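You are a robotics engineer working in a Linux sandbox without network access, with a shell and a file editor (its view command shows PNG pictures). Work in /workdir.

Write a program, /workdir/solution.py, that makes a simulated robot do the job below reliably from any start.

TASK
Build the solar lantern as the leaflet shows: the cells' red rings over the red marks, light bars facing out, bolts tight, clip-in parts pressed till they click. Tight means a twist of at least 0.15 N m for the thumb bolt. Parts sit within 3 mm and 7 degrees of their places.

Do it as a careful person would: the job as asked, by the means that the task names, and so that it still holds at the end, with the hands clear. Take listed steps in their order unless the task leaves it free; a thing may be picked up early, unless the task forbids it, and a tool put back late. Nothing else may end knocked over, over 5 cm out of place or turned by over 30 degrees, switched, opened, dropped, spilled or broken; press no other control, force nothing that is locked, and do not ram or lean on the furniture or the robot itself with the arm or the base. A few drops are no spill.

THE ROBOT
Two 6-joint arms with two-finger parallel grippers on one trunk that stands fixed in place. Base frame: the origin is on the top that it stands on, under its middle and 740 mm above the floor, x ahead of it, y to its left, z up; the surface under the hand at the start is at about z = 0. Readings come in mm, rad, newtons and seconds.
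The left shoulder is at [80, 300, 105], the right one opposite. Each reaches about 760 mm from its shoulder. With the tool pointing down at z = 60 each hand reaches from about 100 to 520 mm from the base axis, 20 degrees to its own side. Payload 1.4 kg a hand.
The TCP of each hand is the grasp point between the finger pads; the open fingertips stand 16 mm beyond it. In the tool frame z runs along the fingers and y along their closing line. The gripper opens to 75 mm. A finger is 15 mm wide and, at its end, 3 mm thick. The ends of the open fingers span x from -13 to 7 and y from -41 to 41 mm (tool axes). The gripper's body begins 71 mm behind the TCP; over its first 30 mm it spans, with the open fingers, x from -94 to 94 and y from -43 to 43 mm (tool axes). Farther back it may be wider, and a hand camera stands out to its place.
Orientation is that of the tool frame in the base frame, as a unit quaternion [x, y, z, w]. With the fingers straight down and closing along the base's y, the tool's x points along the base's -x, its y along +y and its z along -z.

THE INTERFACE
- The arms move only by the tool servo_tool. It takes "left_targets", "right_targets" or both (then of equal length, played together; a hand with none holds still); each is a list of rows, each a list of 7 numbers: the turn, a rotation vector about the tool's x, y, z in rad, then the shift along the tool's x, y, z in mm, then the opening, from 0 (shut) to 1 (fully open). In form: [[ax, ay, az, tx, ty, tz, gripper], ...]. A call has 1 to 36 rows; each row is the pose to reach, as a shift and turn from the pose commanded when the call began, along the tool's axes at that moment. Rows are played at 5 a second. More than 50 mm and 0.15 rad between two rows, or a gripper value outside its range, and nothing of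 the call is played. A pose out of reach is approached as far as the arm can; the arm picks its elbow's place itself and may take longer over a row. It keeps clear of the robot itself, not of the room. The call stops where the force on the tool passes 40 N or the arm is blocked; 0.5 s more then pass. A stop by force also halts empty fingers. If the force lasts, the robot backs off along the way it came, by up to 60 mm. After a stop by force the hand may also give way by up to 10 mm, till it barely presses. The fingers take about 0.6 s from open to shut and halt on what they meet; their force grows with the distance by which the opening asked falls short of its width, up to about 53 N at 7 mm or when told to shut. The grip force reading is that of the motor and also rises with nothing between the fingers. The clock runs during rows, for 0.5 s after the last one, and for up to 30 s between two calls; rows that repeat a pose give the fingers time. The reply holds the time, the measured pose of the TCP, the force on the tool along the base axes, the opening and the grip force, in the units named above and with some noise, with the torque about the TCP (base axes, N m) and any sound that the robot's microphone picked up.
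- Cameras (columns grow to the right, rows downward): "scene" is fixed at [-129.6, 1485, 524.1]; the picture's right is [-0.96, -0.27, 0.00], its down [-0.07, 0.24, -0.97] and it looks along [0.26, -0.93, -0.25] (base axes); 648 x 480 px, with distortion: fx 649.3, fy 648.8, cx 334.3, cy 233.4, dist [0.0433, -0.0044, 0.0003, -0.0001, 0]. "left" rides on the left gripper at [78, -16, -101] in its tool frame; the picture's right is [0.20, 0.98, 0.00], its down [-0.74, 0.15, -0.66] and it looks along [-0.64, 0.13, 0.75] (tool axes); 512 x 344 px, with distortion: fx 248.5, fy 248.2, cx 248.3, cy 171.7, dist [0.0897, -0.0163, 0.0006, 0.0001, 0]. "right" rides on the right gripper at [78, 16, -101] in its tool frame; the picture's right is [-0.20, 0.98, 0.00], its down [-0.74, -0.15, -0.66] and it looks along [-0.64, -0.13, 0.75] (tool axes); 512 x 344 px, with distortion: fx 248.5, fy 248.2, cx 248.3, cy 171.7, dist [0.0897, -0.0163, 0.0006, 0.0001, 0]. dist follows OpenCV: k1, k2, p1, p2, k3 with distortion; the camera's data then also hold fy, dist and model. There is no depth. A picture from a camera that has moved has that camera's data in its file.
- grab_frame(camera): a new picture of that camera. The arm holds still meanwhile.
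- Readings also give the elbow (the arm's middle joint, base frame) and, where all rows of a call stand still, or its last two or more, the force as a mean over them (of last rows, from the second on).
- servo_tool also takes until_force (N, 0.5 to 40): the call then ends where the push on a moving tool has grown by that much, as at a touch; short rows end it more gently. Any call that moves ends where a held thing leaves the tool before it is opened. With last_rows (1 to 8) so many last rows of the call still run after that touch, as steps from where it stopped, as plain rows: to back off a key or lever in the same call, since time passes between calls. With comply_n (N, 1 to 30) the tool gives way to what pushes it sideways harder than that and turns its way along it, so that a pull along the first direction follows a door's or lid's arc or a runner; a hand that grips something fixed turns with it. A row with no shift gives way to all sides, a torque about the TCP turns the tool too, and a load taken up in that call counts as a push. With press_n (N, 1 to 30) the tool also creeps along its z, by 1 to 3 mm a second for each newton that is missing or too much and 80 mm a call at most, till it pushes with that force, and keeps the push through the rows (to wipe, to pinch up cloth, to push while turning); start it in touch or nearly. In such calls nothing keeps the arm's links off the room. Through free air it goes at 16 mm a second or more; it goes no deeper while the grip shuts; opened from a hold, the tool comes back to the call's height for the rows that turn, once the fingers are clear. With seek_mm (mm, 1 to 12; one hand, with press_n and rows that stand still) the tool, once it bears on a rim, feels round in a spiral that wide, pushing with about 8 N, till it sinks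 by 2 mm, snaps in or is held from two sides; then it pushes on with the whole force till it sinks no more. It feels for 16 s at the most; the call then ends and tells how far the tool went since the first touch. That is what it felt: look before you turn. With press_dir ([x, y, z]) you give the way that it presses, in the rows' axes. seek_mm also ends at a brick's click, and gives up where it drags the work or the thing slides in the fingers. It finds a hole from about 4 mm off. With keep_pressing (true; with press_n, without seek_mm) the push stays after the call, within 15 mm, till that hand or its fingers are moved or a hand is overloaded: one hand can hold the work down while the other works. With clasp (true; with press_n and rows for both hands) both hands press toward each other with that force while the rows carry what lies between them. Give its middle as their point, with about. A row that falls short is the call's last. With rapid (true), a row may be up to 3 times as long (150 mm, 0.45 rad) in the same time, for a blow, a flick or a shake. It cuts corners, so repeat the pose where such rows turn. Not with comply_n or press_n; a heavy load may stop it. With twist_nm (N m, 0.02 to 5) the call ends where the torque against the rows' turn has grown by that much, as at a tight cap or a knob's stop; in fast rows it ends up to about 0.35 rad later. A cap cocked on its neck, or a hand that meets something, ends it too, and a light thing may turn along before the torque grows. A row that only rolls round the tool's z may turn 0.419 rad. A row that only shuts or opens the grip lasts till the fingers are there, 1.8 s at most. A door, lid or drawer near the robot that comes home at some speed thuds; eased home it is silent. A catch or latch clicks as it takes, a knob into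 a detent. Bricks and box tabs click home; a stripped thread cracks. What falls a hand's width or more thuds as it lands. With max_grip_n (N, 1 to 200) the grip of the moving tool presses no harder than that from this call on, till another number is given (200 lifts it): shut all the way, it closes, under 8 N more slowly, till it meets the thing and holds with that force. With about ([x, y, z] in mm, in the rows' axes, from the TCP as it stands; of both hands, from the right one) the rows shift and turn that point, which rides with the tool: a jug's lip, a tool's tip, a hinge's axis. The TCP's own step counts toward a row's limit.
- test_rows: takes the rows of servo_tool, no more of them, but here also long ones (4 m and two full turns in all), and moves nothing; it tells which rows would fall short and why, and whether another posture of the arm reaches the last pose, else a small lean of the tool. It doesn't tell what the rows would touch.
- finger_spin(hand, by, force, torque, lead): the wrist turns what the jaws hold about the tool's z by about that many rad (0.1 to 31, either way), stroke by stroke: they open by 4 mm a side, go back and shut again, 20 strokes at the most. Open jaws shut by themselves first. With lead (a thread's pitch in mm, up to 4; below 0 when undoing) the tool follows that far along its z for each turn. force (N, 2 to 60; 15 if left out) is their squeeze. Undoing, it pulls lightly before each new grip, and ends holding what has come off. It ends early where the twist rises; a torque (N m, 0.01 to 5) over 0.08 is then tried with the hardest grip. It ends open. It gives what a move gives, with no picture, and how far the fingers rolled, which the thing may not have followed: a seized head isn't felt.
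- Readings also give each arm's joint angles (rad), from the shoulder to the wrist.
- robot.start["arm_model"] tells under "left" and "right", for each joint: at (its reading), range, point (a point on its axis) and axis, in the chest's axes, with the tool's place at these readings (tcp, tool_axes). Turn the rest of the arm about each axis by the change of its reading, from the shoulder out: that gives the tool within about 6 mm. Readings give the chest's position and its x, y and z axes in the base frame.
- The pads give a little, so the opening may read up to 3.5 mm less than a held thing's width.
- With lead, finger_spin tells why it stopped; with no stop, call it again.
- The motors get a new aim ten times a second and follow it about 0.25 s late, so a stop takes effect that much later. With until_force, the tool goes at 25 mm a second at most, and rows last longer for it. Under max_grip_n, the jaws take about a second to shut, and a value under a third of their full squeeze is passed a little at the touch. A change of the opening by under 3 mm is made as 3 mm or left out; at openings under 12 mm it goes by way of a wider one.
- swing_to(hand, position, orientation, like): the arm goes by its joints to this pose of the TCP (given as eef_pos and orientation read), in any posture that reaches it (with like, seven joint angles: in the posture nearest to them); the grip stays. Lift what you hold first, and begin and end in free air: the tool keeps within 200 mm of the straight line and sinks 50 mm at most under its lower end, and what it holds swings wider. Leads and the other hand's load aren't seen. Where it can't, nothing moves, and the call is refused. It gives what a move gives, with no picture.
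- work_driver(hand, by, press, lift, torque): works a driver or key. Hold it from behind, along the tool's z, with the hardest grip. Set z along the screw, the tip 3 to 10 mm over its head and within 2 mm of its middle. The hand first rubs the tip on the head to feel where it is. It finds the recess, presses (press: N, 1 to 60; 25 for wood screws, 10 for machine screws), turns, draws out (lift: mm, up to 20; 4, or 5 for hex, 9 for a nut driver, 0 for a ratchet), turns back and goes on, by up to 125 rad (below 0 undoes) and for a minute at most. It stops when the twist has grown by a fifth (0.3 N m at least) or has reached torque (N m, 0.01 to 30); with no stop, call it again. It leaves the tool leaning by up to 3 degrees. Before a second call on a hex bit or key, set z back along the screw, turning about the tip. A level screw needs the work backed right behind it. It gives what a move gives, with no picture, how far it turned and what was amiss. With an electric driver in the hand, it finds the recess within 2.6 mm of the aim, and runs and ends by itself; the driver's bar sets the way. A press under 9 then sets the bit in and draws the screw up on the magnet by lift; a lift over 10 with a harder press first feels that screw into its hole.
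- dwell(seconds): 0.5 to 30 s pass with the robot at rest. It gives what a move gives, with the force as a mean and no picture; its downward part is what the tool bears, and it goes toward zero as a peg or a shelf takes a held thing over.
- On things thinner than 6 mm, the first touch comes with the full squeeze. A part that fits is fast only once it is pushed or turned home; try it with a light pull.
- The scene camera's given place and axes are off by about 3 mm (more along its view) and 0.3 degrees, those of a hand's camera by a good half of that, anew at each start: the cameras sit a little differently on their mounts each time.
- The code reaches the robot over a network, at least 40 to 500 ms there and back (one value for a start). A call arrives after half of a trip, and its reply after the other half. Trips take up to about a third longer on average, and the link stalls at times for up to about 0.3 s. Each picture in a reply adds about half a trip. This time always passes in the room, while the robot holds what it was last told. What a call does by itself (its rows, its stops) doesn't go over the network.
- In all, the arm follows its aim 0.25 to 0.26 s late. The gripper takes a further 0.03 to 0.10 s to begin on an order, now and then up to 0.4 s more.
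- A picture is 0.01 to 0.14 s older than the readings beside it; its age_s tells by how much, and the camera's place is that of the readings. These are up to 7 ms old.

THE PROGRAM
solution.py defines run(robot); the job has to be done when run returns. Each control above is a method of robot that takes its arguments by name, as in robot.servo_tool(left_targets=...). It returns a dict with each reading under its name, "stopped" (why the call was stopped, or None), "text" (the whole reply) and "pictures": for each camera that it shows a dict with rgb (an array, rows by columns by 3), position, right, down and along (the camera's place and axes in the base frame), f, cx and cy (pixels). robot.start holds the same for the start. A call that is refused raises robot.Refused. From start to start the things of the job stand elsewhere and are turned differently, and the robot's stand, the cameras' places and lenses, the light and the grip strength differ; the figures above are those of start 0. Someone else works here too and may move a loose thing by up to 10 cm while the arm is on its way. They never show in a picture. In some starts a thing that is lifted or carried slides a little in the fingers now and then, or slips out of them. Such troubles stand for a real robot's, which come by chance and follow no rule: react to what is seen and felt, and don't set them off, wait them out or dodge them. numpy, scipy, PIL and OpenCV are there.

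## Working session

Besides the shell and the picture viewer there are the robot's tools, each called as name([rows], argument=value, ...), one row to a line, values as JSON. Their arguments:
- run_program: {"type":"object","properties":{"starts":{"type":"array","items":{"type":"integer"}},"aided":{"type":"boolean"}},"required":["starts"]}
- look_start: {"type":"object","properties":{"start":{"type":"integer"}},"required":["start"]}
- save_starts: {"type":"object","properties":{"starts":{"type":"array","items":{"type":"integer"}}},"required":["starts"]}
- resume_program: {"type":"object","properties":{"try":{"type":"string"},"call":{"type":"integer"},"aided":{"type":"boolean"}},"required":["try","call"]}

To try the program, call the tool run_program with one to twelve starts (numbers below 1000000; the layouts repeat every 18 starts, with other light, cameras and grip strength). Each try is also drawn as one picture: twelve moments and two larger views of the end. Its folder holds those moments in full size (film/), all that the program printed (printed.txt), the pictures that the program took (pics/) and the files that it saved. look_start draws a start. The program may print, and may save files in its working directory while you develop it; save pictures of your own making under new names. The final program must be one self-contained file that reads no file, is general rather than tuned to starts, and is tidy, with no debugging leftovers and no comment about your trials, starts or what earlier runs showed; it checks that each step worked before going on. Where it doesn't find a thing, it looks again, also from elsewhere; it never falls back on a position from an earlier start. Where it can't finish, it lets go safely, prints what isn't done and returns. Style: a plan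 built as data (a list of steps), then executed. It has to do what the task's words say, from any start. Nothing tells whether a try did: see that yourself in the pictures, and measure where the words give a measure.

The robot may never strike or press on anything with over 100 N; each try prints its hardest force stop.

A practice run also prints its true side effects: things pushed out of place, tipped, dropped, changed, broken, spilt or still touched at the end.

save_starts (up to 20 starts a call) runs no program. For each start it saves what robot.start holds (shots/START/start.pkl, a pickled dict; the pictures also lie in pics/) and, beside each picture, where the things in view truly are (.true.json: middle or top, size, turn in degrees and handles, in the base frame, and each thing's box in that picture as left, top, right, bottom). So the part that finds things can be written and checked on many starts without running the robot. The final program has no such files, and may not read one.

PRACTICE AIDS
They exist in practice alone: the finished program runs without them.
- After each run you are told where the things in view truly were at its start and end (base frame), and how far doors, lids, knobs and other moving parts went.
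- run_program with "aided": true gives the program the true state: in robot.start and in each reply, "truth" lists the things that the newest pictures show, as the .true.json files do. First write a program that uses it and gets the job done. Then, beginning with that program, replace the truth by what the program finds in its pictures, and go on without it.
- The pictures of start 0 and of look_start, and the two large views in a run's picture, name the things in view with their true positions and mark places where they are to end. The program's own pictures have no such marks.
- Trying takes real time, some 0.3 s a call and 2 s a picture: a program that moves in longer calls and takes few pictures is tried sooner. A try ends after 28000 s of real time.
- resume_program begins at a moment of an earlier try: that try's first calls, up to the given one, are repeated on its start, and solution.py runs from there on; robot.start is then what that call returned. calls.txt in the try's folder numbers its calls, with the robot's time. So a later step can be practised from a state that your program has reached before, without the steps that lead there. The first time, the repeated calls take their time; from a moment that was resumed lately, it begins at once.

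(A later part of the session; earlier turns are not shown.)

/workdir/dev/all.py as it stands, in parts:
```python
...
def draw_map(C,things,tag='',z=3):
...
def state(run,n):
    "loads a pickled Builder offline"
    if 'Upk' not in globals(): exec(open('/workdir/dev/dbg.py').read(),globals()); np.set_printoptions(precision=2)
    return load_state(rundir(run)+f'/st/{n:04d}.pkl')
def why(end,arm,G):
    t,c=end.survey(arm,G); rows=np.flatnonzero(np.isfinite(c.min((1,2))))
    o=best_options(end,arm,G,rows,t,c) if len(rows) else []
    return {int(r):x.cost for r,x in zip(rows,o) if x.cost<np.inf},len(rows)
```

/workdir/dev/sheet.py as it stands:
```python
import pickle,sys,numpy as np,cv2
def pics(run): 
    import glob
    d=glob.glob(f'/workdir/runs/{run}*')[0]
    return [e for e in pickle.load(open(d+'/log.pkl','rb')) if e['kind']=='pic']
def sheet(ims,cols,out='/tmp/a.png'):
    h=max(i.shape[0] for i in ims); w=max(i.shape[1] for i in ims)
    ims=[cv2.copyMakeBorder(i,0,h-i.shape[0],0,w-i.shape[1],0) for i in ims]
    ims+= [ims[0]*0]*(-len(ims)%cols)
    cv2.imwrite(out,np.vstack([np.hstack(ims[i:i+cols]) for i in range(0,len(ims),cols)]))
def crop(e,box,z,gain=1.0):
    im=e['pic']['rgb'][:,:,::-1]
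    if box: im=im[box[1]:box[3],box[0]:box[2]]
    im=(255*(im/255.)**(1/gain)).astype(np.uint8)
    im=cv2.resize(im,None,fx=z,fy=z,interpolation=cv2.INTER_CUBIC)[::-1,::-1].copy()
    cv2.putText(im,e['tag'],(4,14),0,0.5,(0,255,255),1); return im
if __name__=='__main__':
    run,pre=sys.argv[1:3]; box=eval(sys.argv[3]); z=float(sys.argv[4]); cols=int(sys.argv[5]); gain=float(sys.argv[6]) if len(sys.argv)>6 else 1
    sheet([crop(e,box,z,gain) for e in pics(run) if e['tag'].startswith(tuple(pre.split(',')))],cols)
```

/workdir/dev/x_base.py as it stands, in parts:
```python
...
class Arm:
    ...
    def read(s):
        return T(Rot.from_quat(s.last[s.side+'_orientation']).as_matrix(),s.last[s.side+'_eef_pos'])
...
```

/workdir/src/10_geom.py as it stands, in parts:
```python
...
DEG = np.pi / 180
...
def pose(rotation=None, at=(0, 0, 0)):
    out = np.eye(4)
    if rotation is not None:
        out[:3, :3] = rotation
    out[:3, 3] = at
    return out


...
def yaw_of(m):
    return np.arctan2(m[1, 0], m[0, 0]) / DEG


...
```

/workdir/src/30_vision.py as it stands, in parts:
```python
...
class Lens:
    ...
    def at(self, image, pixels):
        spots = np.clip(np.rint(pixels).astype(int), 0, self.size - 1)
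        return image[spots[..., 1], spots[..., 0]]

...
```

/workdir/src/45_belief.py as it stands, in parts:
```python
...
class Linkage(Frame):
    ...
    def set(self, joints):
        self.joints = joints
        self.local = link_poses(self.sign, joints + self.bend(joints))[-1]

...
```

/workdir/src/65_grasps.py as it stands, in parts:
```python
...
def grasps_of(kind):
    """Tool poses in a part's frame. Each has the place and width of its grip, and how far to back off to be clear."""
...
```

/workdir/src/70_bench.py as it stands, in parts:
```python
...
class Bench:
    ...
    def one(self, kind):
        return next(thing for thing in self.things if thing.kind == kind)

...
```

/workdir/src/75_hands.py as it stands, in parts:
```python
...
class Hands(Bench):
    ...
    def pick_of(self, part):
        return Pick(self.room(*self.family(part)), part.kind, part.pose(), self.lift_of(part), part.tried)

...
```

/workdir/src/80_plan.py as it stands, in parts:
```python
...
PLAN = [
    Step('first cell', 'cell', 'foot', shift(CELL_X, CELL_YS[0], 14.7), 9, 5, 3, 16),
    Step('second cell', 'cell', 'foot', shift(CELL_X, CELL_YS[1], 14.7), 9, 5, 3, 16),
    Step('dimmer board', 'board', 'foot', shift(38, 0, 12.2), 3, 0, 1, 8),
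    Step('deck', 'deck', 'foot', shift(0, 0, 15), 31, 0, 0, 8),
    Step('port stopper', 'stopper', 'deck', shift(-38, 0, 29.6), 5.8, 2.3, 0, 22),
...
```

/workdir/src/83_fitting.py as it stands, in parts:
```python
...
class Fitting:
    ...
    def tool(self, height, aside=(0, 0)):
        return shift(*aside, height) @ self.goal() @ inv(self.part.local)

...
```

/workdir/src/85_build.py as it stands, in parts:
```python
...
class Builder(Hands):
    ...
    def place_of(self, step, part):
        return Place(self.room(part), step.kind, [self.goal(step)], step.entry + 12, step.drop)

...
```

```bash
cd /workdir; cat src/65_grasps.py src/60_room.py
```

```text
# ---------------------------------------------------------------- where and how a part is gripped

Pinch = namedtuple('Pinch', 'at axis width cost pitch', defaults=(0.0, 6))
PINCHES = {
    'foot': [Pinch((x, 0, 7), EY, 56, abs(x) / 20) for x in (-30, 0, 30)],
    'cell': [Pinch((0, 0, 3.5), EX, 65), Pinch((0, 0, 0), EY, 18.4, 2)],
    'board': [Pinch((0, 0, 7.5), EX, 13), Pinch((0, 0, 7.5), EY, 13, 0.5)],
    'deck': [Pinch((x, 0, 11), EY, 56, abs(x) / 12) for x in (-25, 0, 25)],
    'stopper': [Pinch((0, 0, 10), EY, 20, pitch=3), Pinch((0, 0, 10), EX, 12, pitch=12)],
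    'knob': [Pinch((0, 0, 9), EY, 15.4)],
    'core': [Pinch((0, 0, z), EY, 29.4) for z in (20, 29)],
    'bar': [Pinch((0, 0, z), axis, width, cost + (47 - z) / 25) for z in (30, 39, 47)
            for axis, width, cost in ((EX, 12, 0), (EY, 3, 2))],
    'globe': [Pinch((0, 0, z), EY, 49.2) for z in (42, 60)],
    'disc': [Pinch((0, 0, 13), EY, 49)],
    'pillar': [Pinch((0, 0, z), EY, 14) for z in (45, 60, 75)],
    'roof': [Pinch((x, 0, 8), EY, 56, abs(x) / 12) for x in (-25, 0, 25)],
    'bolt': [Pinch((0, 0, 134), EY, 22)] + [Pinch((0, 0, z), EY, 5, 1.5) for z in (60, 85, 110)],
    'panel': [Pinch((0, 0, 2), EY, 44), Pinch((0, 0, 2), EX, 66, 1)],
    'handle': [Pinch((0, 0, 35), EZ, 9.5), Pinch((0, 0, 35), EY, 12.2)]
              + [Pinch((x, 0, 18), EX, 11.4, 2) for x in (-41.5, 41.5)],
}
PAD = np.array([(x, 0, z) for z in np.arange(-12.5, TIP, 1.5) for x in np.arange(-19, 7, 1.5)
                if x > np.interp(-z, -FINGER[:, 0], FINGER[:, 1])])
Grasps = namedtuple('Grasps', 'tool at width back cost')
Option = namedtuple('Option', 'cost tool opening extra')
Move = namedtuple('Move', 'cost arm hold width back pick place')


def twins_of(kind):
    """The turns that leave a part as it is."""
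    return spin(2, np.arange(0, 360, 360 / (LOOKS[kind].turns or 24)) * DEG)


def some_twins(kind):
    return twins_of(kind)[::1 if LOOKS[kind].turns else 3]


def nearest_twin(kind, place, like):
    """Of those turns, the one that makes a part's pose most like another."""
    wanted = place[:3, :3].T @ like[:3, :3]
    return max(twins_of(kind), key=lambda twin: np.trace(twin[:3, :3].T @ wanted))


@functools.cache
def grasps_of(kind):
    """Tool poses in a part's frame. Each has the place and width of its grip, and how far to back off to be clear."""
    shape, found = SHAPES[kind], []
    hands = {pinch.width: hand_balls(1, pinch.width + 4) for pinch in PINCHES[kind]}
    leans = [(pinch, angle) for pinch in PINCHES[kind] for angle in range(0, 360, pinch.pitch)]
    reaches = (1.5, 3, 5, 9, 15) + (0.4,) * (kind in FACES)
    for (pinch, angle), reach in itertools.product(leans, reaches):
        across = EZ if pinch.axis[2] == 0 else EY
        along = -turn(pinch.axis * angle * DEG) @ across
        for way in (1, -1) if LOOKS[kind].turns % 2 else (1,):
            tool = pose(np.c_[np.cross(way * pinch.axis, along), way * pinch.axis, along], pinch.at - along * (TIP - reach))
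            balls = carried(tool, hands[pinch.width])
            gaps = shape.distance(balls[:, :3]) - balls[:, 3]
            if (gaps < np.where(balls[:, 3] > 15, 2, 0.5)).any():
                continue
            sides = [shape.distance(apply(tool, PAD + side * EY * (pinch.width / 2 - 0.7))) < 0 for side in (-1, 1)]
            touched = PAD[sides[0] & sides[1]]
            if len(touched) < 6:
                continue
            local = apply(inv(tool), shape.skin)
            between = local[(np.abs(local[:, 1]) < pinch.width / 2 + 8) & (np.abs(local[:, 0] + 5) < 22), 2]
            back = TIP + 14 - max(np.r_[between, TIP - reach].min(), -35)
            cost = pinch.cost + 9 / np.sqrt(touched.var(0).sum()) + 1.5 / np.clip(reach, 0.7, 7) + 0.5 * (1 + along[2])
            found.append((tool, pinch.at, pinch.width, back, cost + 1.5 * max(1.9 - gaps.min(), 0)))
    return Grasps(*map(np.array, zip(*found)))


def reach_costs(arm, *stages):
    """The cost of an arm's passing through tool poses; infinite where it cannot."""
    room = np.min([joint_room(arm.joints_for(tools)) for tools in np.broadcast_arrays(*stages)], 0)
    return np.where(room > 0.005, 0.03 / (np.abs(room) + 0.012), np.inf)


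def gap_costs(gaps, least):
    return np.where(gaps > least, 2.5 / (np.maximum(gaps - least, 0) + 1), np.inf)


def raised(tools, heights):
    out = tools + np.zeros(np.shape(heights) + (1, 1))
    out[..., 2, 3] += heights
    return out


def backed(tools, lengths):
    out = tools.copy()
    out[..., :3, 3] -= tools[..., :3, 2] * np.asarray(lengths)[..., None]
    return out


class Pick:
    """The ways of taking a part from where it lies. Extra is the skew of the fingers against its faces.

    Ways that are like those of the moves already tried cost more."""

    def __init__(self, room, kind, place, lift, tried=()):
        self.room, self.lift = Room(room.clutter, room.scene + [(SHAPES[kind], place)]), lift
        self.without, self.tried = room, tried
        self.twins = place @ twins_of(kind)
        self.extras = np.array([0, 8, -8, 16, -16] if LOOKS[kind].turns else [0])

    def survey(self, arm, grasps):
        """Tool poses and their costs without regard to collisions, by grasp, twin and extra."""
        pivots = np.array([shift(*apply(inv(tool), at)) for tool, at in zip(grasps.tool, grasps.at)])[:, None]
        skewed = grasps.tool[:, None] @ pivots @ spin(0, self.extras * DEG) @ np.linalg.inv(pivots)
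        tools = self.twins[:, None] @ skewed[:, None]
        costs = np.full(tools.shape[:3], np.inf)
        rows = (tools[..., 2, 2] < 0.2) & (tools[..., 2, 3] > 3)
        backs = np.broadcast_to(grasps.back[:, None, None], rows.shape)[rows]
        costs[rows] = reach_costs(arm, tools[rows], backed(tools[rows], backs), raised(tools[rows], self.lift))
        for move in self.tried:
            costs += 3 * (move.arm is arm) * np.exp(8 * ((tools * move.pick.tool)[..., :3, :3].sum((-1, -2)) - 3))
        return tools, costs + np.abs(self.extras) / 3 + (1 + tools[..., 2, 2])

    def check(self, arm, tools, widths, backs, _):
        """The costs of collisions and the openings to use."""
        costs, openings = np.full(len(tools), np.inf), widths.copy()
        for slack, price in ((18, 0), (11, 0.5), (6, 2)):
            rows = np.flatnonzero(costs > price + 0.8)
            wide = np.minimum(widths[rows] + slack, FULL_OPENING)
            trial = price + gap_costs(self.room.arm_gaps(arm, arm.joints_for(tools[rows]), wide), 0.8) if len(rows) else 0
            better = trial < costs[rows]
            costs[rows], openings[rows] = np.minimum(trial, costs[rows]), np.where(better, wide, openings[rows])
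        for share in (0.5, 1):
            for room, stage, wide in ((self.room, backed(tools, share * backs), openings),
                                      (self.without, raised(tools, share * self.lift), widths)):
                rows = np.flatnonzero(np.isfinite(costs))
                if len(rows):
                    costs[rows] += 0.4 * gap_costs(room.arm_gaps(arm, arm.joints_for(stage[rows]), wide[rows]), 0.8)
        return costs, openings


class Place:
    """The ways of lowering a part to one of some goals. Extra is the height over the goal at which it is let go."""

    def __init__(self, room, kind, goals, hover, drop):
        self.room, self.hover, self.kind = room, hover, kind
        self.twins = (np.array(goals)[:, None] @ twins_of(kind)).reshape(-1, 4, 4)
        self.extras = np.unique(np.linspace(0, drop, 4))

    def survey(self, arm, grasps):
        seated = self.twins @ grasps.tool[:, None]
        tools = raised(seated[:, :, None], self.extras)
        costs = np.full(tools.shape[:3], np.inf)
        rows = (seated[..., 2, 2] < 0.2) & (seated[..., 2, 3] > -self.extras[-1])
        backs = np.broadcast_to(grasps.back[:, None], rows.shape)[rows]
        lowest = tools[rows][:, len(self.extras) // 2]
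        costs[rows] = reach_costs(arm, raised(seated[rows], self.hover), lowest, backed(lowest, backs))[:, None]
        return tools, costs + 2 * self.extras / max(self.extras[-1], 1) + 2 * (1 + tools[..., 2, 2])

    def check(self, arm, tools, widths, backs, extras):
        costs, openings = np.full(len(tools), np.inf), widths.copy()
        widest = np.maximum(widths, 22 * (self.kind == 'bolt'))
        for slack, price in ((12, 0), (6, 0.5), (3.5, 1.5)):
            rows = np.flatnonzero(costs > price + 0.8)
            wide = np.minimum(widest[rows] + slack, FULL_OPENING)
            trial = price + gap_costs(self.room.arm_gaps(arm, arm.joints_for(tools[rows]), wide), 0.5) if len(rows) else 0
            better = trial < costs[rows]
            costs[rows], openings[rows] = np.minimum(trial, costs[rows]), np.where(better, wide, openings[rows])
        rows = np.flatnonzero(np.isfinite(costs))
        if len(rows):
            gaps = self.room.arm_gaps(arm, arm.joints_for(tools[rows]), np.maximum(widths[rows] - 2, 0))
            costs[rows] += 1.2 * np.maximum(2.5 - gaps, 0)
        for share in (0.5, 1):
            for stage, wide in ((backed(tools, share * backs), openings), (raised(tools, share * (self.hover - extras)), widths)):
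                rows = np.flatnonzero(np.isfinite(costs))
                if len(rows):
                    joints = np.nan_to_num(arm.joints_for(stage[rows]))
                    costs[rows] += 0.4 * gap_costs(self.room.arm_gaps(arm, joints, wide[rows]), 0.5)
        return costs, openings


def best_options(end, arm, grasps, rows, tools, costs, most=12):
    """For each of some grasps, its best way at one end of a move."""
    flat = costs[rows].reshape(len(rows), -1)
    chosen = [(k, column) for k, line in enumerate(flat)
              for column in spread_over(np.argsort(line)[:np.isfinite(line).sum()], most)]
    which, columns = np.array(chosen).T
    tools = tools[rows].reshape(len(rows), -1, 4, 4)[which, columns]
    extras = end.extras[columns % len(end.extras)]
    more, openings = end.check(arm, tools, grasps.width[rows][which], grasps.back[rows][which], extras)
    options = [Option(*values) for values in zip(flat[which, columns] + more, tools, openings, extras)]
    return [min((option for option, owner in zip(options, which) if owner == k), key=lambda option: option.cost)
            for k in range(len(rows))]


def spread_over(values, most):
    return values[np.unique(np.linspace(0, len(values) - 1, most).astype(int))]


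def cheap_rows(costs, most):
    """The rows of the least costs, and a spread of the other finite ones."""
    rows = np.argsort(costs)[:np.isfinite(costs).sum()]
    return np.r_[rows[:most // 4], spread_over(rows[most // 4:], most - most // 4)] if len(rows) > most else rows


def some_grasps(kind, most=800):
    grasps = grasps_of(kind)
    rows = np.random.default_rng(0).permutation(len(grasps.cost))[:most]
    return Grasps(*[column[rows] for column in grasps])


def end_costs(end, arm, grasps):
    """The cost of each grasp at one end of a move."""
    tools, costs = end.survey(arm, grasps)
    totals = costs.min((1, 2))
    rows = np.flatnonzero(np.isfinite(totals))
    if len(rows):
        totals[rows] = [option.cost for option in best_options(end, arm, grasps, rows, tools, costs, 4)]
    return totals


def spot_costs(arm, kind, grasps, costs, spots, seat, scene, hover, drop=0):
    """For each spot, the least cost of a grasp on a part that sits in a scene there. The grasps have their own costs."""
    local = raised(seat @ some_twins(kind) @ grasps.tool[:, None], drop)
    which, twin = np.nonzero(np.isfinite(costs)[:, None] & (local[..., 2, 2] < 0.2))
    if not len(which):
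        return np.full(len(spots), np.inf)
    local = local[which, twin]
    gaps = Room(None, scene).gaps(carried(local, hand_balls(arm.sign, grasps.width[which] + 6)))
    costs = costs[which] + gap_costs(gaps, 0.9) + 2 * (1 + local[:, 2, 2])
    rows = cheap_rows(costs, 100)
    tools = spots[:, None] @ local[rows]
    reach = reach_costs(arm, tools, raised(tools, hover - drop), backed(tools, grasps.back[which[rows]]))
    return (costs[rows] + reach).min(1, initial=np.inf)


def plan_move(arms, grasps, pick, place, limit=np.inf):
    """The cheapest way for an arm to take a part and to put it down; either end may be None."""
    best = None
    for arm in arms:
        surveys = [end and end.survey(arm, grasps) for end in (pick, place)]
        bounds = grasps.cost + sum(survey[1].min((1, 2)) + 0.5 for survey in surveys if survey)
        order = np.argsort(bounds)
        for first in range(0, len(order), 16):
            rows = order[first:first + 16]
            rows = rows[bounds[rows] < limit - 0.3]
            if not len(rows):
                break
            totals, ends = grasps.cost[rows], []
            for end, survey in zip((pick, place), surveys):
                options = np.full(len(rows), None)
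                open_rows = np.flatnonzero(totals < limit)
                if end and len(open_rows):
                    for k, option in zip(open_rows, best_options(end, arm, grasps, rows[open_rows], *survey)):
                        options[k] = option
                        totals[k] += option.cost
                ends.append(options)
            k = np.argmin(totals)
            if totals[k] < limit:
                limit, row = totals[k], rows[k]
                best = Move(limit, arm, grasps.tool[row], grasps.width[row], grasps.back[row], ends[0][k], ends[1][k])
    return best


def plan_poke(room, arm, point):
    """The best tool pose for pressing down on a point with the shut fingers: cost, arm, pose and the touching spot."""
    heading, lean, side = np.meshgrid(np.arange(0, 360, 15), np.arange(-60, 61, 10), (0, 12, -12, 24, -24))
    tools = (spin(2, heading * DEG) @ spin(1, lean * DEG) @ spin(0, side * DEG) @ DOWN).reshape(-1, 4, 4)
    tips = np.c_[0.5 - 5.5 * np.tanh(12 * tools[:, 2, 0]), -2.6 * np.tanh(12 * tools[:, 2, 1]), np.full(len(tools), TIP)]
    tools[:, :3, 3] = point - np.einsum('nij,nj->ni', tools[:, :3, :3], tips)
    costs = reach_costs(arm, tools, raised(tools, 14)) + 8 * (1 + tools[:, 2, 2]) + np.abs(side.ravel()) / 12
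    rows = np.argsort(costs)[:min(150, np.isfinite(costs).sum())]
    if not len(rows):
        return np.inf, arm, DOWN, None
    costs = costs[rows] + gap_costs(room.arm_gaps(arm, arm.joints_for(raised(tools[rows], 6)), 0.0), 3)
    best = rows[np.argmin(costs)]
    return costs.min(), arm, tools[best], tips[best]
# ---------------------------------------------------------------- room to move

FAR = 20.0
TRUNK = np.array([(0, 0, z, 58) for z in range(0, 500, 40)], float)
UPPER_BALLS = sum(link < 2 for link, *_ in LINK_BALLS)
LINKS_APART = 38.0  # the robot keeps its links so much farther from each other than its hands


def ball_gaps(some, others):
    """The least gap between two sets of balls."""
    a, b = some[..., :3], others[..., :3]
    squares = (a ** 2).sum(-1)[..., None] + (b ** 2).sum(-1)[..., None, :] - 2 * a @ np.swapaxes(b, -1, -2)
    return (np.sqrt(np.maximum(squares, 0)) - some[..., 3:] - others[..., None, :, 3]).min((-1, -2))


def skin_balls(shape, place):
    return np.c_[apply(place, shape.skin), np.zeros(len(shape.skin))]


class Balls:
    """Some balls as an obstacle, like a shape."""

    def __init__(self, balls):
        self.balls = balls
        self.low, self.high = (balls[:, :3] - balls[:, 3:]).min(0), (balls[:, :3] + balls[:, 3:]).max(0)
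        self.middle, self.reach = (self.low + self.high) / 2, norm(self.high - self.low) / 2

    def distance(self, points):
        return (cdist(points, self.balls[:, :3]) - self.balls[:, 3]).min(1)


class Room:
    """The bench, the clutter and a list of (shape, pose); it tells how far an arm is from them, up to FAR."""

    def __init__(self, clutter, scene):
        self.clutter, self.scene = clutter, scene
        self.hazards = []

    def gaps(self, balls, floor=True):
        if not balls.size:
            return np.zeros(balls.shape[:-2])
        points, radii = balls[..., :3].reshape(-1, 3), balls[..., 3].ravel()
        gaps = np.minimum(points[:, 2] - radii if floor else FAR + 0 * radii, FAR)
        if self.clutter:
            gaps = np.minimum(gaps, self.clutter.distance(points) - radii)
        low, high = (points - radii[:, None]).min(0) - FAR, (points + radii[:, None]).max(0) + FAR
        for shape, place in self.scene + self.hazards:
            middle = apply(place, shape.middle)
            if (middle + shape.reach < low).any() or (middle - shape.reach > high).any():
                continue
            local = apply(inv(place), points)
            over = np.maximum(np.maximum(shape.low - local, local - shape.high), 0)
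            rows = np.flatnonzero(np.einsum('pk,pk->p', over, over) < np.maximum(gaps + radii, 1e-3) ** 2)
            if len(rows):
                gaps[rows] = np.minimum(gaps[rows], shape.distance(local[rows]) - radii[rows])
        return gaps.reshape(balls.shape[:-1]).min(-1)

    def arm_gaps(self, arm, joints, opening, load=None):
        """For rows of joint readings; the load is a set of balls in the tool's frame."""
        hand = hand_balls(arm.sign, opening)
        if load is not None:
            hand = np.concatenate([hand, np.broadcast_to(load, hand.shape[:-2] + load.shape)], -2)
        links, hand = arm.link_balls(joints), carried(arm.pose_at(joints), hand)
        moving = np.concatenate([links[:, UPPER_BALLS - 2:], hand], 1)
        own = np.minimum(ball_gaps(hand[:, ::-3], links[:, :UPPER_BALLS]), ball_gaps(moving[:, ::-3], TRUNK))
        return np.minimum(self.gaps(moving), own - 10)


def arms_apart(arm, joints, opening, load=None):
    """How far an arm would be from the other one, as that stands now."""
    def coarse(each, balls, extra):
        fingers = len(LINK_BALLS) + 2 * len(FINGER_BALLS)
        rows = np.r_[:len(LINK_BALLS), len(LINK_BALLS):fingers:5, fingers:balls.shape[-2]]
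        return balls[..., rows, :] if extra is None else np.concatenate([balls[..., rows, :], extra], -2)

    other = arm.other
    own = coarse(arm, arm.balls(joints, opening), None if load is None else carried(arm.pose_at(joints), load[::4]))
    held = skin_balls(other.held.shape, other.held.pose())[::4] if other.held else None
    others, links = coarse(other, other.balls(other.joints, other.width), held), len(LINK_BALLS)
    return np.minimum(ball_gaps(own, others), ball_gaps(own[:, :links], others[:links]) - LINKS_APART)


SWEEP = np.array([450, 500, 380, 300, 240, 130])  # about how far the hand's parts go for a rad of each joint


def posture(arm, swivel, radius, height, lean, roll):
    return arm.joints_for(arm.base @ rot_z(swivel) @ shift(radius, 0, height) @ rot_y(-lean) @ rot_z(roll) @ DOWN)


def waypoints(arm, start, end):
    """Postures by way of which an arm may get round things: its two ends raised, and high ones between."""
    points = []
    for joints in (start, end):
        tool = arm.pose_at(joints)
        points += [joints - (0, 0.1 * k, 0.04 * k, 0, 0, 0) for k in (1, 2, 4)]
        points += [arm.joints_for(shift(z=rise) @ tool) for rise in (30, 70)]
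        points += [arm.joints_for(tool @ shift(z=-back)) for back in (30, 70)]
        for radius, height, lean in ((230, 170, 10), (260, 240, 30), (330, 320, 50)):
            high = posture(arm, arm.sign * joints[0] / DEG, radius, height, lean, 0)
            points += [np.r_[joints[0], high[1:5], other[5]] for other in (start, end)]
    points += [(start + end) / 2 - (0, 0.15 * k, 0.05 * k, 0, 0, 0) for k in (1, 2, 3)]
    return [joints for joints in points if joint_room(joints) > 0]


class Router:
    """Finds corners in joint space from where an arm is to an end, clear of all."""

    def __init__(self, room, arm, end, opening, load=None):
        self.room, self.arm, self.opening, self.load = room, arm, opening, load
        self.ends = np.array([arm.joints, end])
        self.at_ends = self.gaps(self.ends)

    def gaps(self, rows):
        state = self.arm, rows, self.opening, self.load
        return np.minimum(self.room.arm_gaps(*state), arms_apart(*state) - 25)

    def are_clear(self, rows, margin):
        """Near the route's ends less than the margin will do."""
        allowed = self.at_ends - 2 + 0.1 * norm((rows[:, None] - self.ends) * SWEEP)
        return self.gaps(rows) >= np.minimum(allowed.min(1), margin)

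    def advance(self, start, end, margin):
        """How far a straight line is clear: its last clear row, and whether that is its end."""
        rows = np.linspace(start, end, 3 + int(norm((end - start) * SWEEP) / 18))
        clear = self.are_clear(rows, margin)
        return (end, True) if clear.all() else (rows[max(np.argmin(clear) - 1, 0)], False)

    def through(self, points, margin):
        """The shortest route by way of some of the points."""
        nodes = np.vstack([self.ends, np.array(points)[self.are_clear(np.array(points), margin)]])
        costs, clear = norm((nodes[:, None] - nodes) * SWEEP) + 60, set()
        for _ in range(70):
            before = dijkstra(costs, indices=0, return_predecessors=True)[1]
            if before[1] < 0:
                break
            chain = [1]
            while chain[0]:
                chain.insert(0, before[chain[0]])
            for a, b in zip(chain, chain[1:]):
                if (a, b) not in clear and not self.advance(nodes[a], nodes[b], margin)[1]:
                    costs[a, b] = costs[b, a] = np.inf
                    break
                clear.add((a, b))
            else:
                return list(nodes[chain])
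        return None

    def explore(self, margin):
        """Grows a tree of routes from either end toward random postures till the two meet."""
        dice, cloud = np.random.default_rng(0), some_postures(self.arm.sign)
        trees = [[[end]] for end in self.ends]
        for count in range(260):
            root, chains = self.ends[count % 2], [None, None]
            target = root + (dice.choice(cloud) - root) * dice.uniform(0.2, 1) * (dice.random(6) < 0.75)
            for side in (count % 2, 1 - count % 2):
                chain = min(trees[side], key=lambda chain: norm((chain[-1] - target) * SWEEP))
                target, arrived = self.advance(chain[-1], target, margin)
                chains[side] = chain + [target]
                trees[side].append(chains[side])
            if arrived:
                points = chains[0][1:] + chains[1][-2:0:-1]
                return self.through(points, margin) or [self.ends[0], *points, self.ends[1]]
        return None

    def find(self, thorough):
        apart = arms_apart(self.arm, self.ends, self.opening, self.load)
        if apart[1] < min(30, apart[0] - 1) and not self.arm.other.held:
            return None
        points, route = waypoints(self.arm, *self.ends), None
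        for margin in (16.0, 9.0, 4.0):
            route = route or self.through(points, margin)
        for margin in (9.0, 4.0) if thorough else ():
            route = route or self.explore(margin)
        return route


@functools.cache
def some_postures(sign):
    """A fixed cloud of joint readings with the hand looking down or outward."""
    swivel, radius, height, lean, side, roll = np.random.default_rng(0).uniform(
        (-110, 110, 50, -15, -35, -112), (110, 560, 400, 85, 35, 112), (90000, 6)).T
    tools = spin(2, swivel * DEG) @ spin(1, -lean * DEG) @ spin(0, side * DEG) @ spin(2, roll * DEG) @ DOWN
    tools[:, :3, 3] = np.c_[radius * np.cos(swivel * DEG), radius * np.sin(swivel * DEG), height]
    joints = solve_joints(sign, tools)
    return joints[joint_room(joints) > 0.03]


def viewpoints(room, arm, points, span=190, pitch=40, unlike=(), facing=None):
    """Joint readings from which an arm's camera sees some points well, the best first.

    It should look down on them by about pitch degrees, and from another side than the cameras that are unlike.
    A flat part is best seen from the side that it is facing."""
    joints = some_postures(arm.sign)
    middle = points.mean(0)
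    joints = joints[np.abs(wrap(arm.sign * joints[:, 0] / DEG - yaw_of(pose(np.outer(middle - arm.base[:3, 3], EX))))) < 70]
    cameras = arm.pose_at(joints) @ arm.camera.local
    ahead = (middle - cameras[:, None, :3, 3]) @ cameras[:, :3, :3]
    rows = np.flatnonzero((ahead[:, 0, 2] > 0.75 * norm(ahead[:, 0])) & (norm(ahead[:, 0]) < 2.4 * span))
    joints, eyes = joints[rows], cameras[rows, :3, 3]
    ahead = (points - eyes[:, None]) @ cameras[rows, :3, :3]
    x, y = np.moveaxis(ahead[..., :2] / np.maximum(ahead[..., 2:], 1), -1, 0)
    shown = (np.abs(x) < 0.88) & (np.abs(y) < 0.6) & (np.abs(x) > 0.55 * (y + 0.24))
    toward = unit(eyes - middle)
    costs = (6 * (1 - shown.mean(1)) + 2 * (x ** 2 + y ** 2).mean(1) + 3 * np.abs(np.log(norm(eyes - middle) / span))
             + ((np.arcsin(toward[:, 2]) / DEG - pitch) / 22) ** 2 + norm((joints - arm.joints) * SWEEP) / 900)
    for eye in unlike:
        costs += 3 * (toward @ unit(eye - middle)) ** 4
    if facing is not None:
        costs += 7 * np.exp(-(toward @ facing / 0.45) ** 2) - 0.8 * np.sign(toward @ facing)
    others = arm.other.balls(arm.other.joints, arm.other.width)
    rows = np.argsort(costs)[:750]
    for batch in np.array_split(rows, 3) if len(rows) > 3 else ():
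        batch = batch[arms_apart(arm, joints[batch], arm.opening) > 60]
        batch = batch[room.arm_gaps(arm, joints[batch], arm.opening) > 17][:70]
        for k in batch:
            rays, ranges = unit(points - eyes[k]), norm(points - eyes[k])
            along = np.clip(rays @ (others[:, :3] - eyes[k]).T, 0, ranges[:, None])
            hidden = (norm(eyes[k] + along[..., None] * rays[:, None] - others[:, :3]) < others[:, 3]).any(1)
            hidden |= trace(room.scene, eyes[k], rays)[0] < ranges - 12
            costs[k] += 9 * (hidden & shown[k]).mean()
        yield from joints[batch[np.argsort(costs[batch])][:3]]
```

```bash
cd /workdir; cat dev/all.py dev/x_run.py; cat dev/lg.sh; for s in 9 17; do echo == $s; cat runs/026_start$s/printed.txt | tail -8; ls runs/026_start$s/st | tail -5; done
```

```text
import os; os.environ['OMP_NUM_THREADS']=os.environ['OPENBLAS_NUM_THREADS']='1'
import glob,pickle,sys,time,json
for f in sorted(glob.glob('/workdir/src/*.py')): exec(compile(open(f).read(),f,'exec'))
cv2.setNumThreads(1)
np.set_printoptions(precision=2,suppress=True,linewidth=170)
sys.path.insert(0,'/workdir/dev')
from sheet import sheet
def getlog(pat): return pickle.load(open(sorted(glob.glob(f'/workdir/runs/{pat}/log.pkl'))[-1],'rb'))
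def survey_log(s): return getlog(f'00[89]_start{s}' if s<14 else f'010_start{s}')
def truths(log):
    T={}
    for n,k,r in log:
        for x in r.get('truth') or []: T[(x['name'],tuple(x['centre']))]=x
    return list(T.values())
def overlay(view,things,z=2,box=None,gain=1.3,tag='',only=None):
    pic=view.picture; cam=view.camera(); P=[]
    for t in things:
        if t.known and (only is None or t in only) and view.share_in_sight(t.shape,t.pose())>0:
            P.append(Outline(pic,cam,view.scene(t,things),2.0).pixels)
    P=np.vstack(P) if P else np.zeros((0,2))
    if box is None: box=(0,0,512,290) if only is None or not len(P) else np.r_[np.maximum(P.min(0)-15,0),np.minimum(P.max(0)+15,pic.size)].astype(int)
    if z>50: z=min(z/(box[2]-box[0]),0.75*z/(box[3]-box[1]))
    im=(255*(pic.rgb[box[1]:box[3],box[0]:box[2],::-1]/255)**(1/gain)).astype(np.uint8)
    im=cv2.resize(im,None,fx=z,fy=z,interpolation=cv2.INTER_CUBIC)
    for p in P:
        q=(p-box[:2]+0.5)*z-0.5
        cv2.circle(im,tuple(int(v) for v in np.rint(q*16)),9,(255,0,255),-1,cv2.LINE_AA,4)
    im=im[::-1,::-1].copy(); cv2.putText(im,tag,(4,14),0,0.5,(0,255,255),1); return im
class Stub: pass
def rundir(run):
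    a,_,b=str(run).partition(':'); return sorted(glob.glob(f'/workdir/runs/{int(a):03d}_start{b or "*"}'))[-1]
def replay_survey(s):
    log=survey_log(s); R=Stub(); R.start=log[0][2]; B=Belief(); A={k:Arm(R,B,k) for k in('left','right')}; views=[]; A['left'].other,A['right'].other=A['right'],A['left']
    for n,k,r in log[1:]:
        if n=='grab_frame': views.append(View(A[k['camera']],r['pictures'][k['camera']]))
        else: [a.take_reading(r) for a in A.values()]
    return log,B,A,views
def compare(view,things,t,size=200,tag=''):
    "real crop beside rendered crop"
    pic=view.picture; cam=view.camera(); P=pic.project(apply(inv(cam)@t.pose(),t.shape.skin)); c=(P.min(0)+P.max(0))/2; h=(P.max(0)-P.min(0)).max()/2+6
    g=np.linspace(h,-h,size); px=np.stack(np.meshgrid(g,g),-1)+c
    real=lookup(pic.rgb,px,cv2.INTER_CUBIC); col=trace(view.scene(t,things),cam[:3,3],pic.rays(px)@cam[:3,:3].T)[1].reshape(size,size,3)
    im=np.clip(np.vstack([real,col])[...,::-1],0,255).astype(np.uint8).copy(); cv2.putText(im,tag,(2,12),0,0.45,(0,255,255),1); return im
def draw_map(C,things,tag='',z=3):
    C.distance(np.zeros((1,3))); h=C.heights
    im=np.zeros(h.shape+(3,),np.uint8); im[C.bare]=(80,80,20); im[h>0]=cv2.applyColorMap(np.clip(h,0,255).astype(np.uint8),cv2.COLORMAP_AUTUMN)[h>0]; im[h>160]=(200,200,200)
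    im=cv2.resize(im,None,fx=z,fy=z,interpolation=cv2.INTER_NEAREST)
    for t in things:
        if t.known:
            for p in apply(t.pose(),t.shape.skin):
                q=((p-GRID_LOW)/CELL+0.5)*z; im[int(np.clip(q[0],0,im.shape[0]-1)),int(np.clip(q[1],0,im.shape[1]-1))]=(255,255,0) if t.kind not in('handle','core','knob','stopper','disc','globe') else (255,0,255)
    im=im[::-1,::-1].copy(); cv2.putText(im,tag,(4,14),0,0.5,(0,255,255),1); return im
def state(run,n):
    "loads a pickled Builder offline"
    if 'Upk' not in globals(): exec(open('/workdir/dev/dbg.py').read(),globals()); np.set_printoptions(precision=2)
    return load_state(rundir(run)+f'/st/{n:04d}.pkl')
def why(end,arm,G):
    t,c=end.survey(arm,G); rows=np.flatnonzero(np.isfinite(c.min((1,2))))
    o=best_options(end,arm,G,rows,t,c) if len(rows) else []
    return {int(r):x.cost for r,x in zip(rows,o) if x.cost<np.inf},len(rows)
RESUME=None
plain_run,plain_init=run,Builder.__init__
QUICK=True
def quick():
    sweep=Screwing.sweep
    def few(s): s.n=getattr(s,'n',0)+1; return sweep(s) and s.n<2
    Screwing.sweep=few; Screwing.tighten=lambda s:True
def run(robot):
    if QUICK: quick()
    R=Rec(robot); patch()
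    wrap_(Builder,'__init__',None,lambda c,r,s,robot:DBG.update(b=s))
    try:
        if RESUME:
            b=load_state(RESUME)
            while steps:=b.undone(PLAN): b.attempt(steps[0].name,b.do,steps[0])
            b.stand_back()
        else: plain_run(R)
    except Exception: dbg('CRASH',traceback.format_exc()); print(traceback.format_exc()[-600:])
    finally:
        R.save()
        if DBG['b']: keep_state(DBG['b'],'end')
#!/bin/bash
# lg.sh RUN:START first last [egrep -v pattern]
r=${1%%:*}; s=${1##*:}; [ "$r" = "$1" ] && s='*'
cat $(ls -d /workdir/runs/$(printf %03d $((10#$r)))_start$s | tail -1)/dbg.txt | awk -v a=${2:-0} -v b=${3:-99999} '($1+0>=a && $1+0<=b) || $1+0==0' | egrep -v "${4:-XXXX}" | cut -c1-${W:-170}
== 9
deck: the deck lies the other way round; trying again
deck: the deck lies the other way round; trying again
deck: the deck is not where it was; trying again
Stopped: no hand can bring the roof to its place
Not done: roof, thumb bolt 1, thumb bolt 2, tightening thumb bolt 1, tightening thumb bolt 2, solar panel, handle
0501.pkl
0527.pkl
0557.pkl
0583.pkl
0585.pkl
== 17
port stopper: the fingers did not get hold of the stopper; trying again
port stopper: the fingers did not get hold of the stopper; trying again
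port stopper: the fingers did not get hold of the stopper; trying again
Stopped: no hand can bring the roof to its place
Not done: roof, thumb bolt 1, thumb bolt 2, tightening thumb bolt 1, tightening thumb bolt 2, solar panel, handle
0591.pkl
0618.pkl
0645.pkl
0677.pkl
0679.pkl
```

```bash
cd /workdir; cat > /tmp/r1.py <<'E'
exec(open('/workdir/dev/all.py').read())
for run,n in (('26:9',585),('26:17',679)):
    b=state(run,n)
    step=[s for s in PLAN if s.name=='roof'][0]
    part=b.one('roof')
    print(run,'roof',part.pose()[:3,3],yaw_of(part.pose()),'foot',b.foot.pose()[:3,3],yaw_of(b.foot.pose()),'tried',len(part.tried))
    G=grasps_of('roof'); print(len(G.cost),'grasps')
    for arm in b.arms:
        p,np_=why(b.pick_of(part),arm,G); q,nq=why(b.place_of(step,part),arm,G)
        print(arm.side,'pick',len(p),np_,'place',len(q),nq,'both',len(set(p)&set(q)))
        def d(r): 
            t=G.tool[r]; return (round(G.at[r][0]), round(np.arctan2(t[0,2],-t[2,2])/DEG), round(np.sign(t[0,0]*-t[2,2]+t[2,0]*t[0,2])))
        print('  pick',sorted(set(d(r) for r in p)))
        print('  place',sorted(set(d(r) for r in q)))
E
time python3 /tmp/r1.py; W=200 dev/lg.sh 26:9 555 600 | tail -20;  W=200 dev/lg.sh 26:17 660 700 | tail
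```

```text
26:9 roof [570.57 494.06   0.  ] 108.87701340102926 foot [178.72 -81.52   0.17] 79.36945342191008 tried 0
778 grasps
left pick 0 267 place 169 169 both 0
  pick []
  place [(-25, 12, -1), (-25, 18, -1), (-25, 24, -1), (-25, 30, -1), (-25, 36, -1), (-25, 42, -1), (-25, 48, -1), (-25, 54, -1), (-25, 60, -1), (-25, 66, -1), (-25, 72, -1), (-25, 78, -1), (0, 12, -1), (0, 18, -1), (0, 24, -1), (0, 30, -1), (0, 36, -1), (0, 42, -1), (0, 48, -1), (0, 54, -1), (0, 60, -1), (0, 66, -1), (0, 72, -1), (0, 78, -1), (25, 18, -1), (25, 24, -1), (25, 30, -1), (25, 36, -1), (25, 42, -1), (25, 48, -1), (25, 54, -1), (25, 60, -1), (25, 66, -1), (25, 72, -1)]
right pick 0 0 place 150 165 both 0
  pick []
  place [(-25, 0, -1), (-25, 6, -1), (-25, 12, -1), (-25, 18, -1), (-25, 24, -1), (-25, 30, -1), (-25, 36, -1), (-25, 42, -1), (-25, 48, -1), (0, 0, -1), (0, 6, -1), (0, 12, -1), (0, 18, -1), (0, 24, -1), (0, 30, -1), (0, 36, -1), (0, 42, -1), (0, 48, -1), (0, 54, -1), (25, 0, -1), (25, 6, -1), (25, 12, -1), (25, 18, -1), (25, 24, -1), (25, 30, -1), (25, 36, -1), (25, 42, -1), (25, 48, -1), (25, 54, -1), (25, 60, -1)]
26:17 roof [496.66 -81.49   0.  ] 86.63164820375084 foot [150.41  95.35   0.26] 20.90530589310312 tried 0
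778 grasps
left pick 10 199 place 0 0 both 0
  pick [(-25, 42, -1), (-25, 48, -1), (0, 42, -1), (0, 48, -1), (25, 48, -1)]
  place []
right pick 86 355 place 0 297 both 0
  pick [(-25, -30, -1), (-25, -24, -1), (-25, -18, -1), (-25, -12, -1), (-25, -6, -1), (-25, 0, -1), (-25, 6, -1), (-25, 12, -1), (-25, 18, -1), (-25, 24, -1), (-25, 30, -1), (-25, 36, -1), (0, -18, -1), (0, -12, -1), (0, -6, -1), (0, 0, -1), (0, 6, -1), (0, 12, -1), (0, 18, -1), (0, 24, -1), (0, 30, -1), (0, 36, -1), (25, -18, -1), (25, -12, -1), (25, -6, -1), (25, 0, -1), (25, 6, -1), (25, 12, -1), (25, 18, -1), (25, 24, -1), (25, 30, -1), (25, 36, -1)]
  place []
568 see l pillar 0.66 [1.8 -0.1 -0.5 0.  0.2 -0. ]
568 held w 12.9 true [455.0, 144.0, 96.0] yaw -92.0 tilt 0 (belief [460.7 142.2 96.5] -92) on foot [269.5 -237.8  96. ]
572 see l deck 0.68; pillar 0.72
571 see r foot 0.57 [0.8 0.5 0.9 0.1 -0. -0.6]; deck 0.67; pillar 0.86 [-0.7 -0.5 -0.7 -0.3 0.3 -0. ]
575 see l deck 0.68; pillar 0.73
574 see r foot 0.59; deck 0.66; pillar 0.84
575 insert doubt 0.51
578 peck [0. 0.] -> [-0.8 -0.6 0.4 0.  0.1 -0. ] lowest 2.50
578 release [-0.8 -0.6 0.4 0.  0.1 -0. ]
582 see l deck 0.59 [0.6 -1.1 -0.3 -0.1 -0.1 0.1]; pillar 0.74 [-0.  0.3 1. -0.3 -0. -0. ]
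583 see r foot 0.62; deck 0.68; pillar 0.79
583 misfit [0.21 0.43]  true [187.0, -26.0, 79.0] yaw -130.0 tilt 0 (belief [188.9 -22.6 78.7] -131) on foot [59.7 0.3 79. ]
583 STATE before roof t=1627 cpu=311
583 relay roof True
583 NO RELAY
583 giving None
583 relay roof False
583 NO RELAY
583 TROUBLE no hand can bring the roof to its place
585 STATE end t=1664 cpu=335
677 see l foot 0.79 [-0.  1.3 -0.1 -0.1 -0.  0.1]; deck 0.76; pillar 0.65 [-0.1 -0.4 1.1 0. -0.1 -0.1]
677 misfit [0.25 1.67]  true [195.0, 115.0, 79.0] yaw 111.0 tilt 0 (belief [207.2 116.2 80.3] 111) on foot [60.2 0.5 79. ]
677 STATE before roof t=1726 cpu=312
677 relay roof True
677 NO RELAY
677 giving None
677 relay roof False
677 NO RELAY
677 TROUBLE no hand can bring the roof to its place
679 STATE end t=1749 cpu=326
real	0m7.213s
user	0m7.010s
sys	0m0.174s
```

```bash
cd /workdir; cat src/57_clutter.py; cat > /tmp/r2.py <<'E'
exec(open('/workdir/dev/all.py').read())
ims=[]
for run,n in (('26:9',585),('26:17',679)):
    b=state(run,n)
    ims.append(draw_map(b.clutter,b.things,run,4))
cv2.imwrite('/tmp/a.png',np.hstack(ims))
E
python3 /tmp/r2.py
```

```text
# ---------------------------------------------------------------- what else stands on the bench

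CELL = 8.0
GRID_LOW, GRID_SIZE = np.array([-60.0, -700.0, 0.0]), (108, 205, 42)
LEAFLET_SLOPE = 2.6


class Clutter:
    """Space is taken to be filled over every spot that no picture shows as bare bench or as part of the kit."""

    def __init__(self):
        self.notes = []
        self.distances = self.bare = None

    def note(self, view, things):
        picture, camera = view.picture, view.camera()
        kit = picture.hidden.astype(np.uint8)
        for ball in view.other_arm:
            ahead = apply(inv(camera), ball[:3])
            if ahead[2] > 0.4 * norm(ahead):
                size = 1.1 * ball[3] * picture.focal[0] * norm(ahead) / ahead[2] ** 2
                cv2.circle(kit, tuple(picture.project(ahead).astype(int).tolist()), int(size), 1, -1)
        kit = kit > 0
        for thing in things:
            if thing.known:
                kit |= picture.silhouette(thing.shape, inv(camera) @ thing.pose(), 5)
        bench = cv2.erode(picture.painted('table').astype(np.uint8), np.ones((3, 3)))
        _, patches, stats, _ = cv2.connectedComponentsWithStats(cv2.morphologyEx(bench, cv2.MORPH_OPEN, np.ones((5, 5))))
        bench = (patches > 0) & (stats[patches, cv2.CC_STAT_AREA] > 900)
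        near_bench = cv2.dilate(bench.astype(np.uint8), np.ones((7, 7))) > 0
        paper = picture.rgb.min(2) > 165
        classes = np.select([bench, kit | near_bench, paper], [1, 0, 3], 2).astype(np.uint8)
        self.notes.append((view.arm, view.joints, classes))
        self.distances = None

    def excuse(self, thing):
        """What the pictures show at the place of a thing that has now been found is no clutter."""
        for arm, joints, classes in self.notes:
            seen = inv(arm.pose_at(joints) @ arm.camera.local) @ thing.pose()
            classes[arm.lens.silhouette(thing.shape, seen, 5) & (classes > 1)] = 0
        self.distances = None

    def sights(self, points):
        """For each point, how often it was seen against nothing known, the bench, some thing and paper."""
        counts = np.zeros((len(points), 4))
        for arm, joints, classes in self.notes:
            ahead = apply(inv(arm.pose_at(joints) @ arm.camera.local), points)
            rows = np.flatnonzero((ahead[:, 2] > 0.55 * norm(ahead)) & (norm(ahead) < 800))
            pixels = arm.lens.project(ahead[rows])
            counts[rows, arm.lens.at(classes, pixels) * arm.lens.shows(pixels)] += 1
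        return counts

    def rebuild(self):
        cells = GRID_LOW + CELL * np.moveaxis(np.indices(GRID_SIZE), 0, -1)
        _, bench, other, paper = self.sights(cells[:, :, 0].reshape(-1, 3)).T.reshape(4, *GRID_SIZE[:2])
        taken = ((bench == 0) & (other + paper > 0)).astype(np.uint8)
        taken = cv2.morphologyEx(taken, cv2.MORPH_OPEN, np.ones((2, 2)), anchor=(0, 0)) & taken
        white = cv2.blur(paper * taken, (21, 15)) > 0.25 * cv2.blur((paper + other) * taken, (21, 15))
        white &= cv2.erode(cv2.dilate(cv2.erode(taken, np.ones((15, 15))), np.ones((27, 27))), np.ones((3, 3))) > 0
        rows = np.arange(GRID_SIZE[0])[:, None]
        behind = CELL * (rows - np.maximum.accumulate(np.where(taken, -1, rows), 0))
        heights = np.where(white, LEAFLET_SLOPE * behind, 70) * taken
        filled = cells[..., 2] < heights[..., None]
        filled[filled] = self.sights(cells[filled])[:, 1] == 0
        self.distances = distance_transform_edt(~filled, CELL).astype(np.float32) - CELL / 2
        self.bare, self.heights = bench > 0, (filled * cells[..., 2]).max(2)

    def distance(self, points):
        if self.distances is None:
            self.rebuild()
        return map_coordinates(self.distances, ((points - GRID_LOW) / CELL).T, order=1, mode='nearest')

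    def is_bare(self, points):
        """Whether the bench has been seen under each point."""
        self.distance(points[:1])
        return map_coordinates(self.bare * 1.0, ((points - GRID_LOW)[:, :2] / CELL).T, order=0) > 0
```

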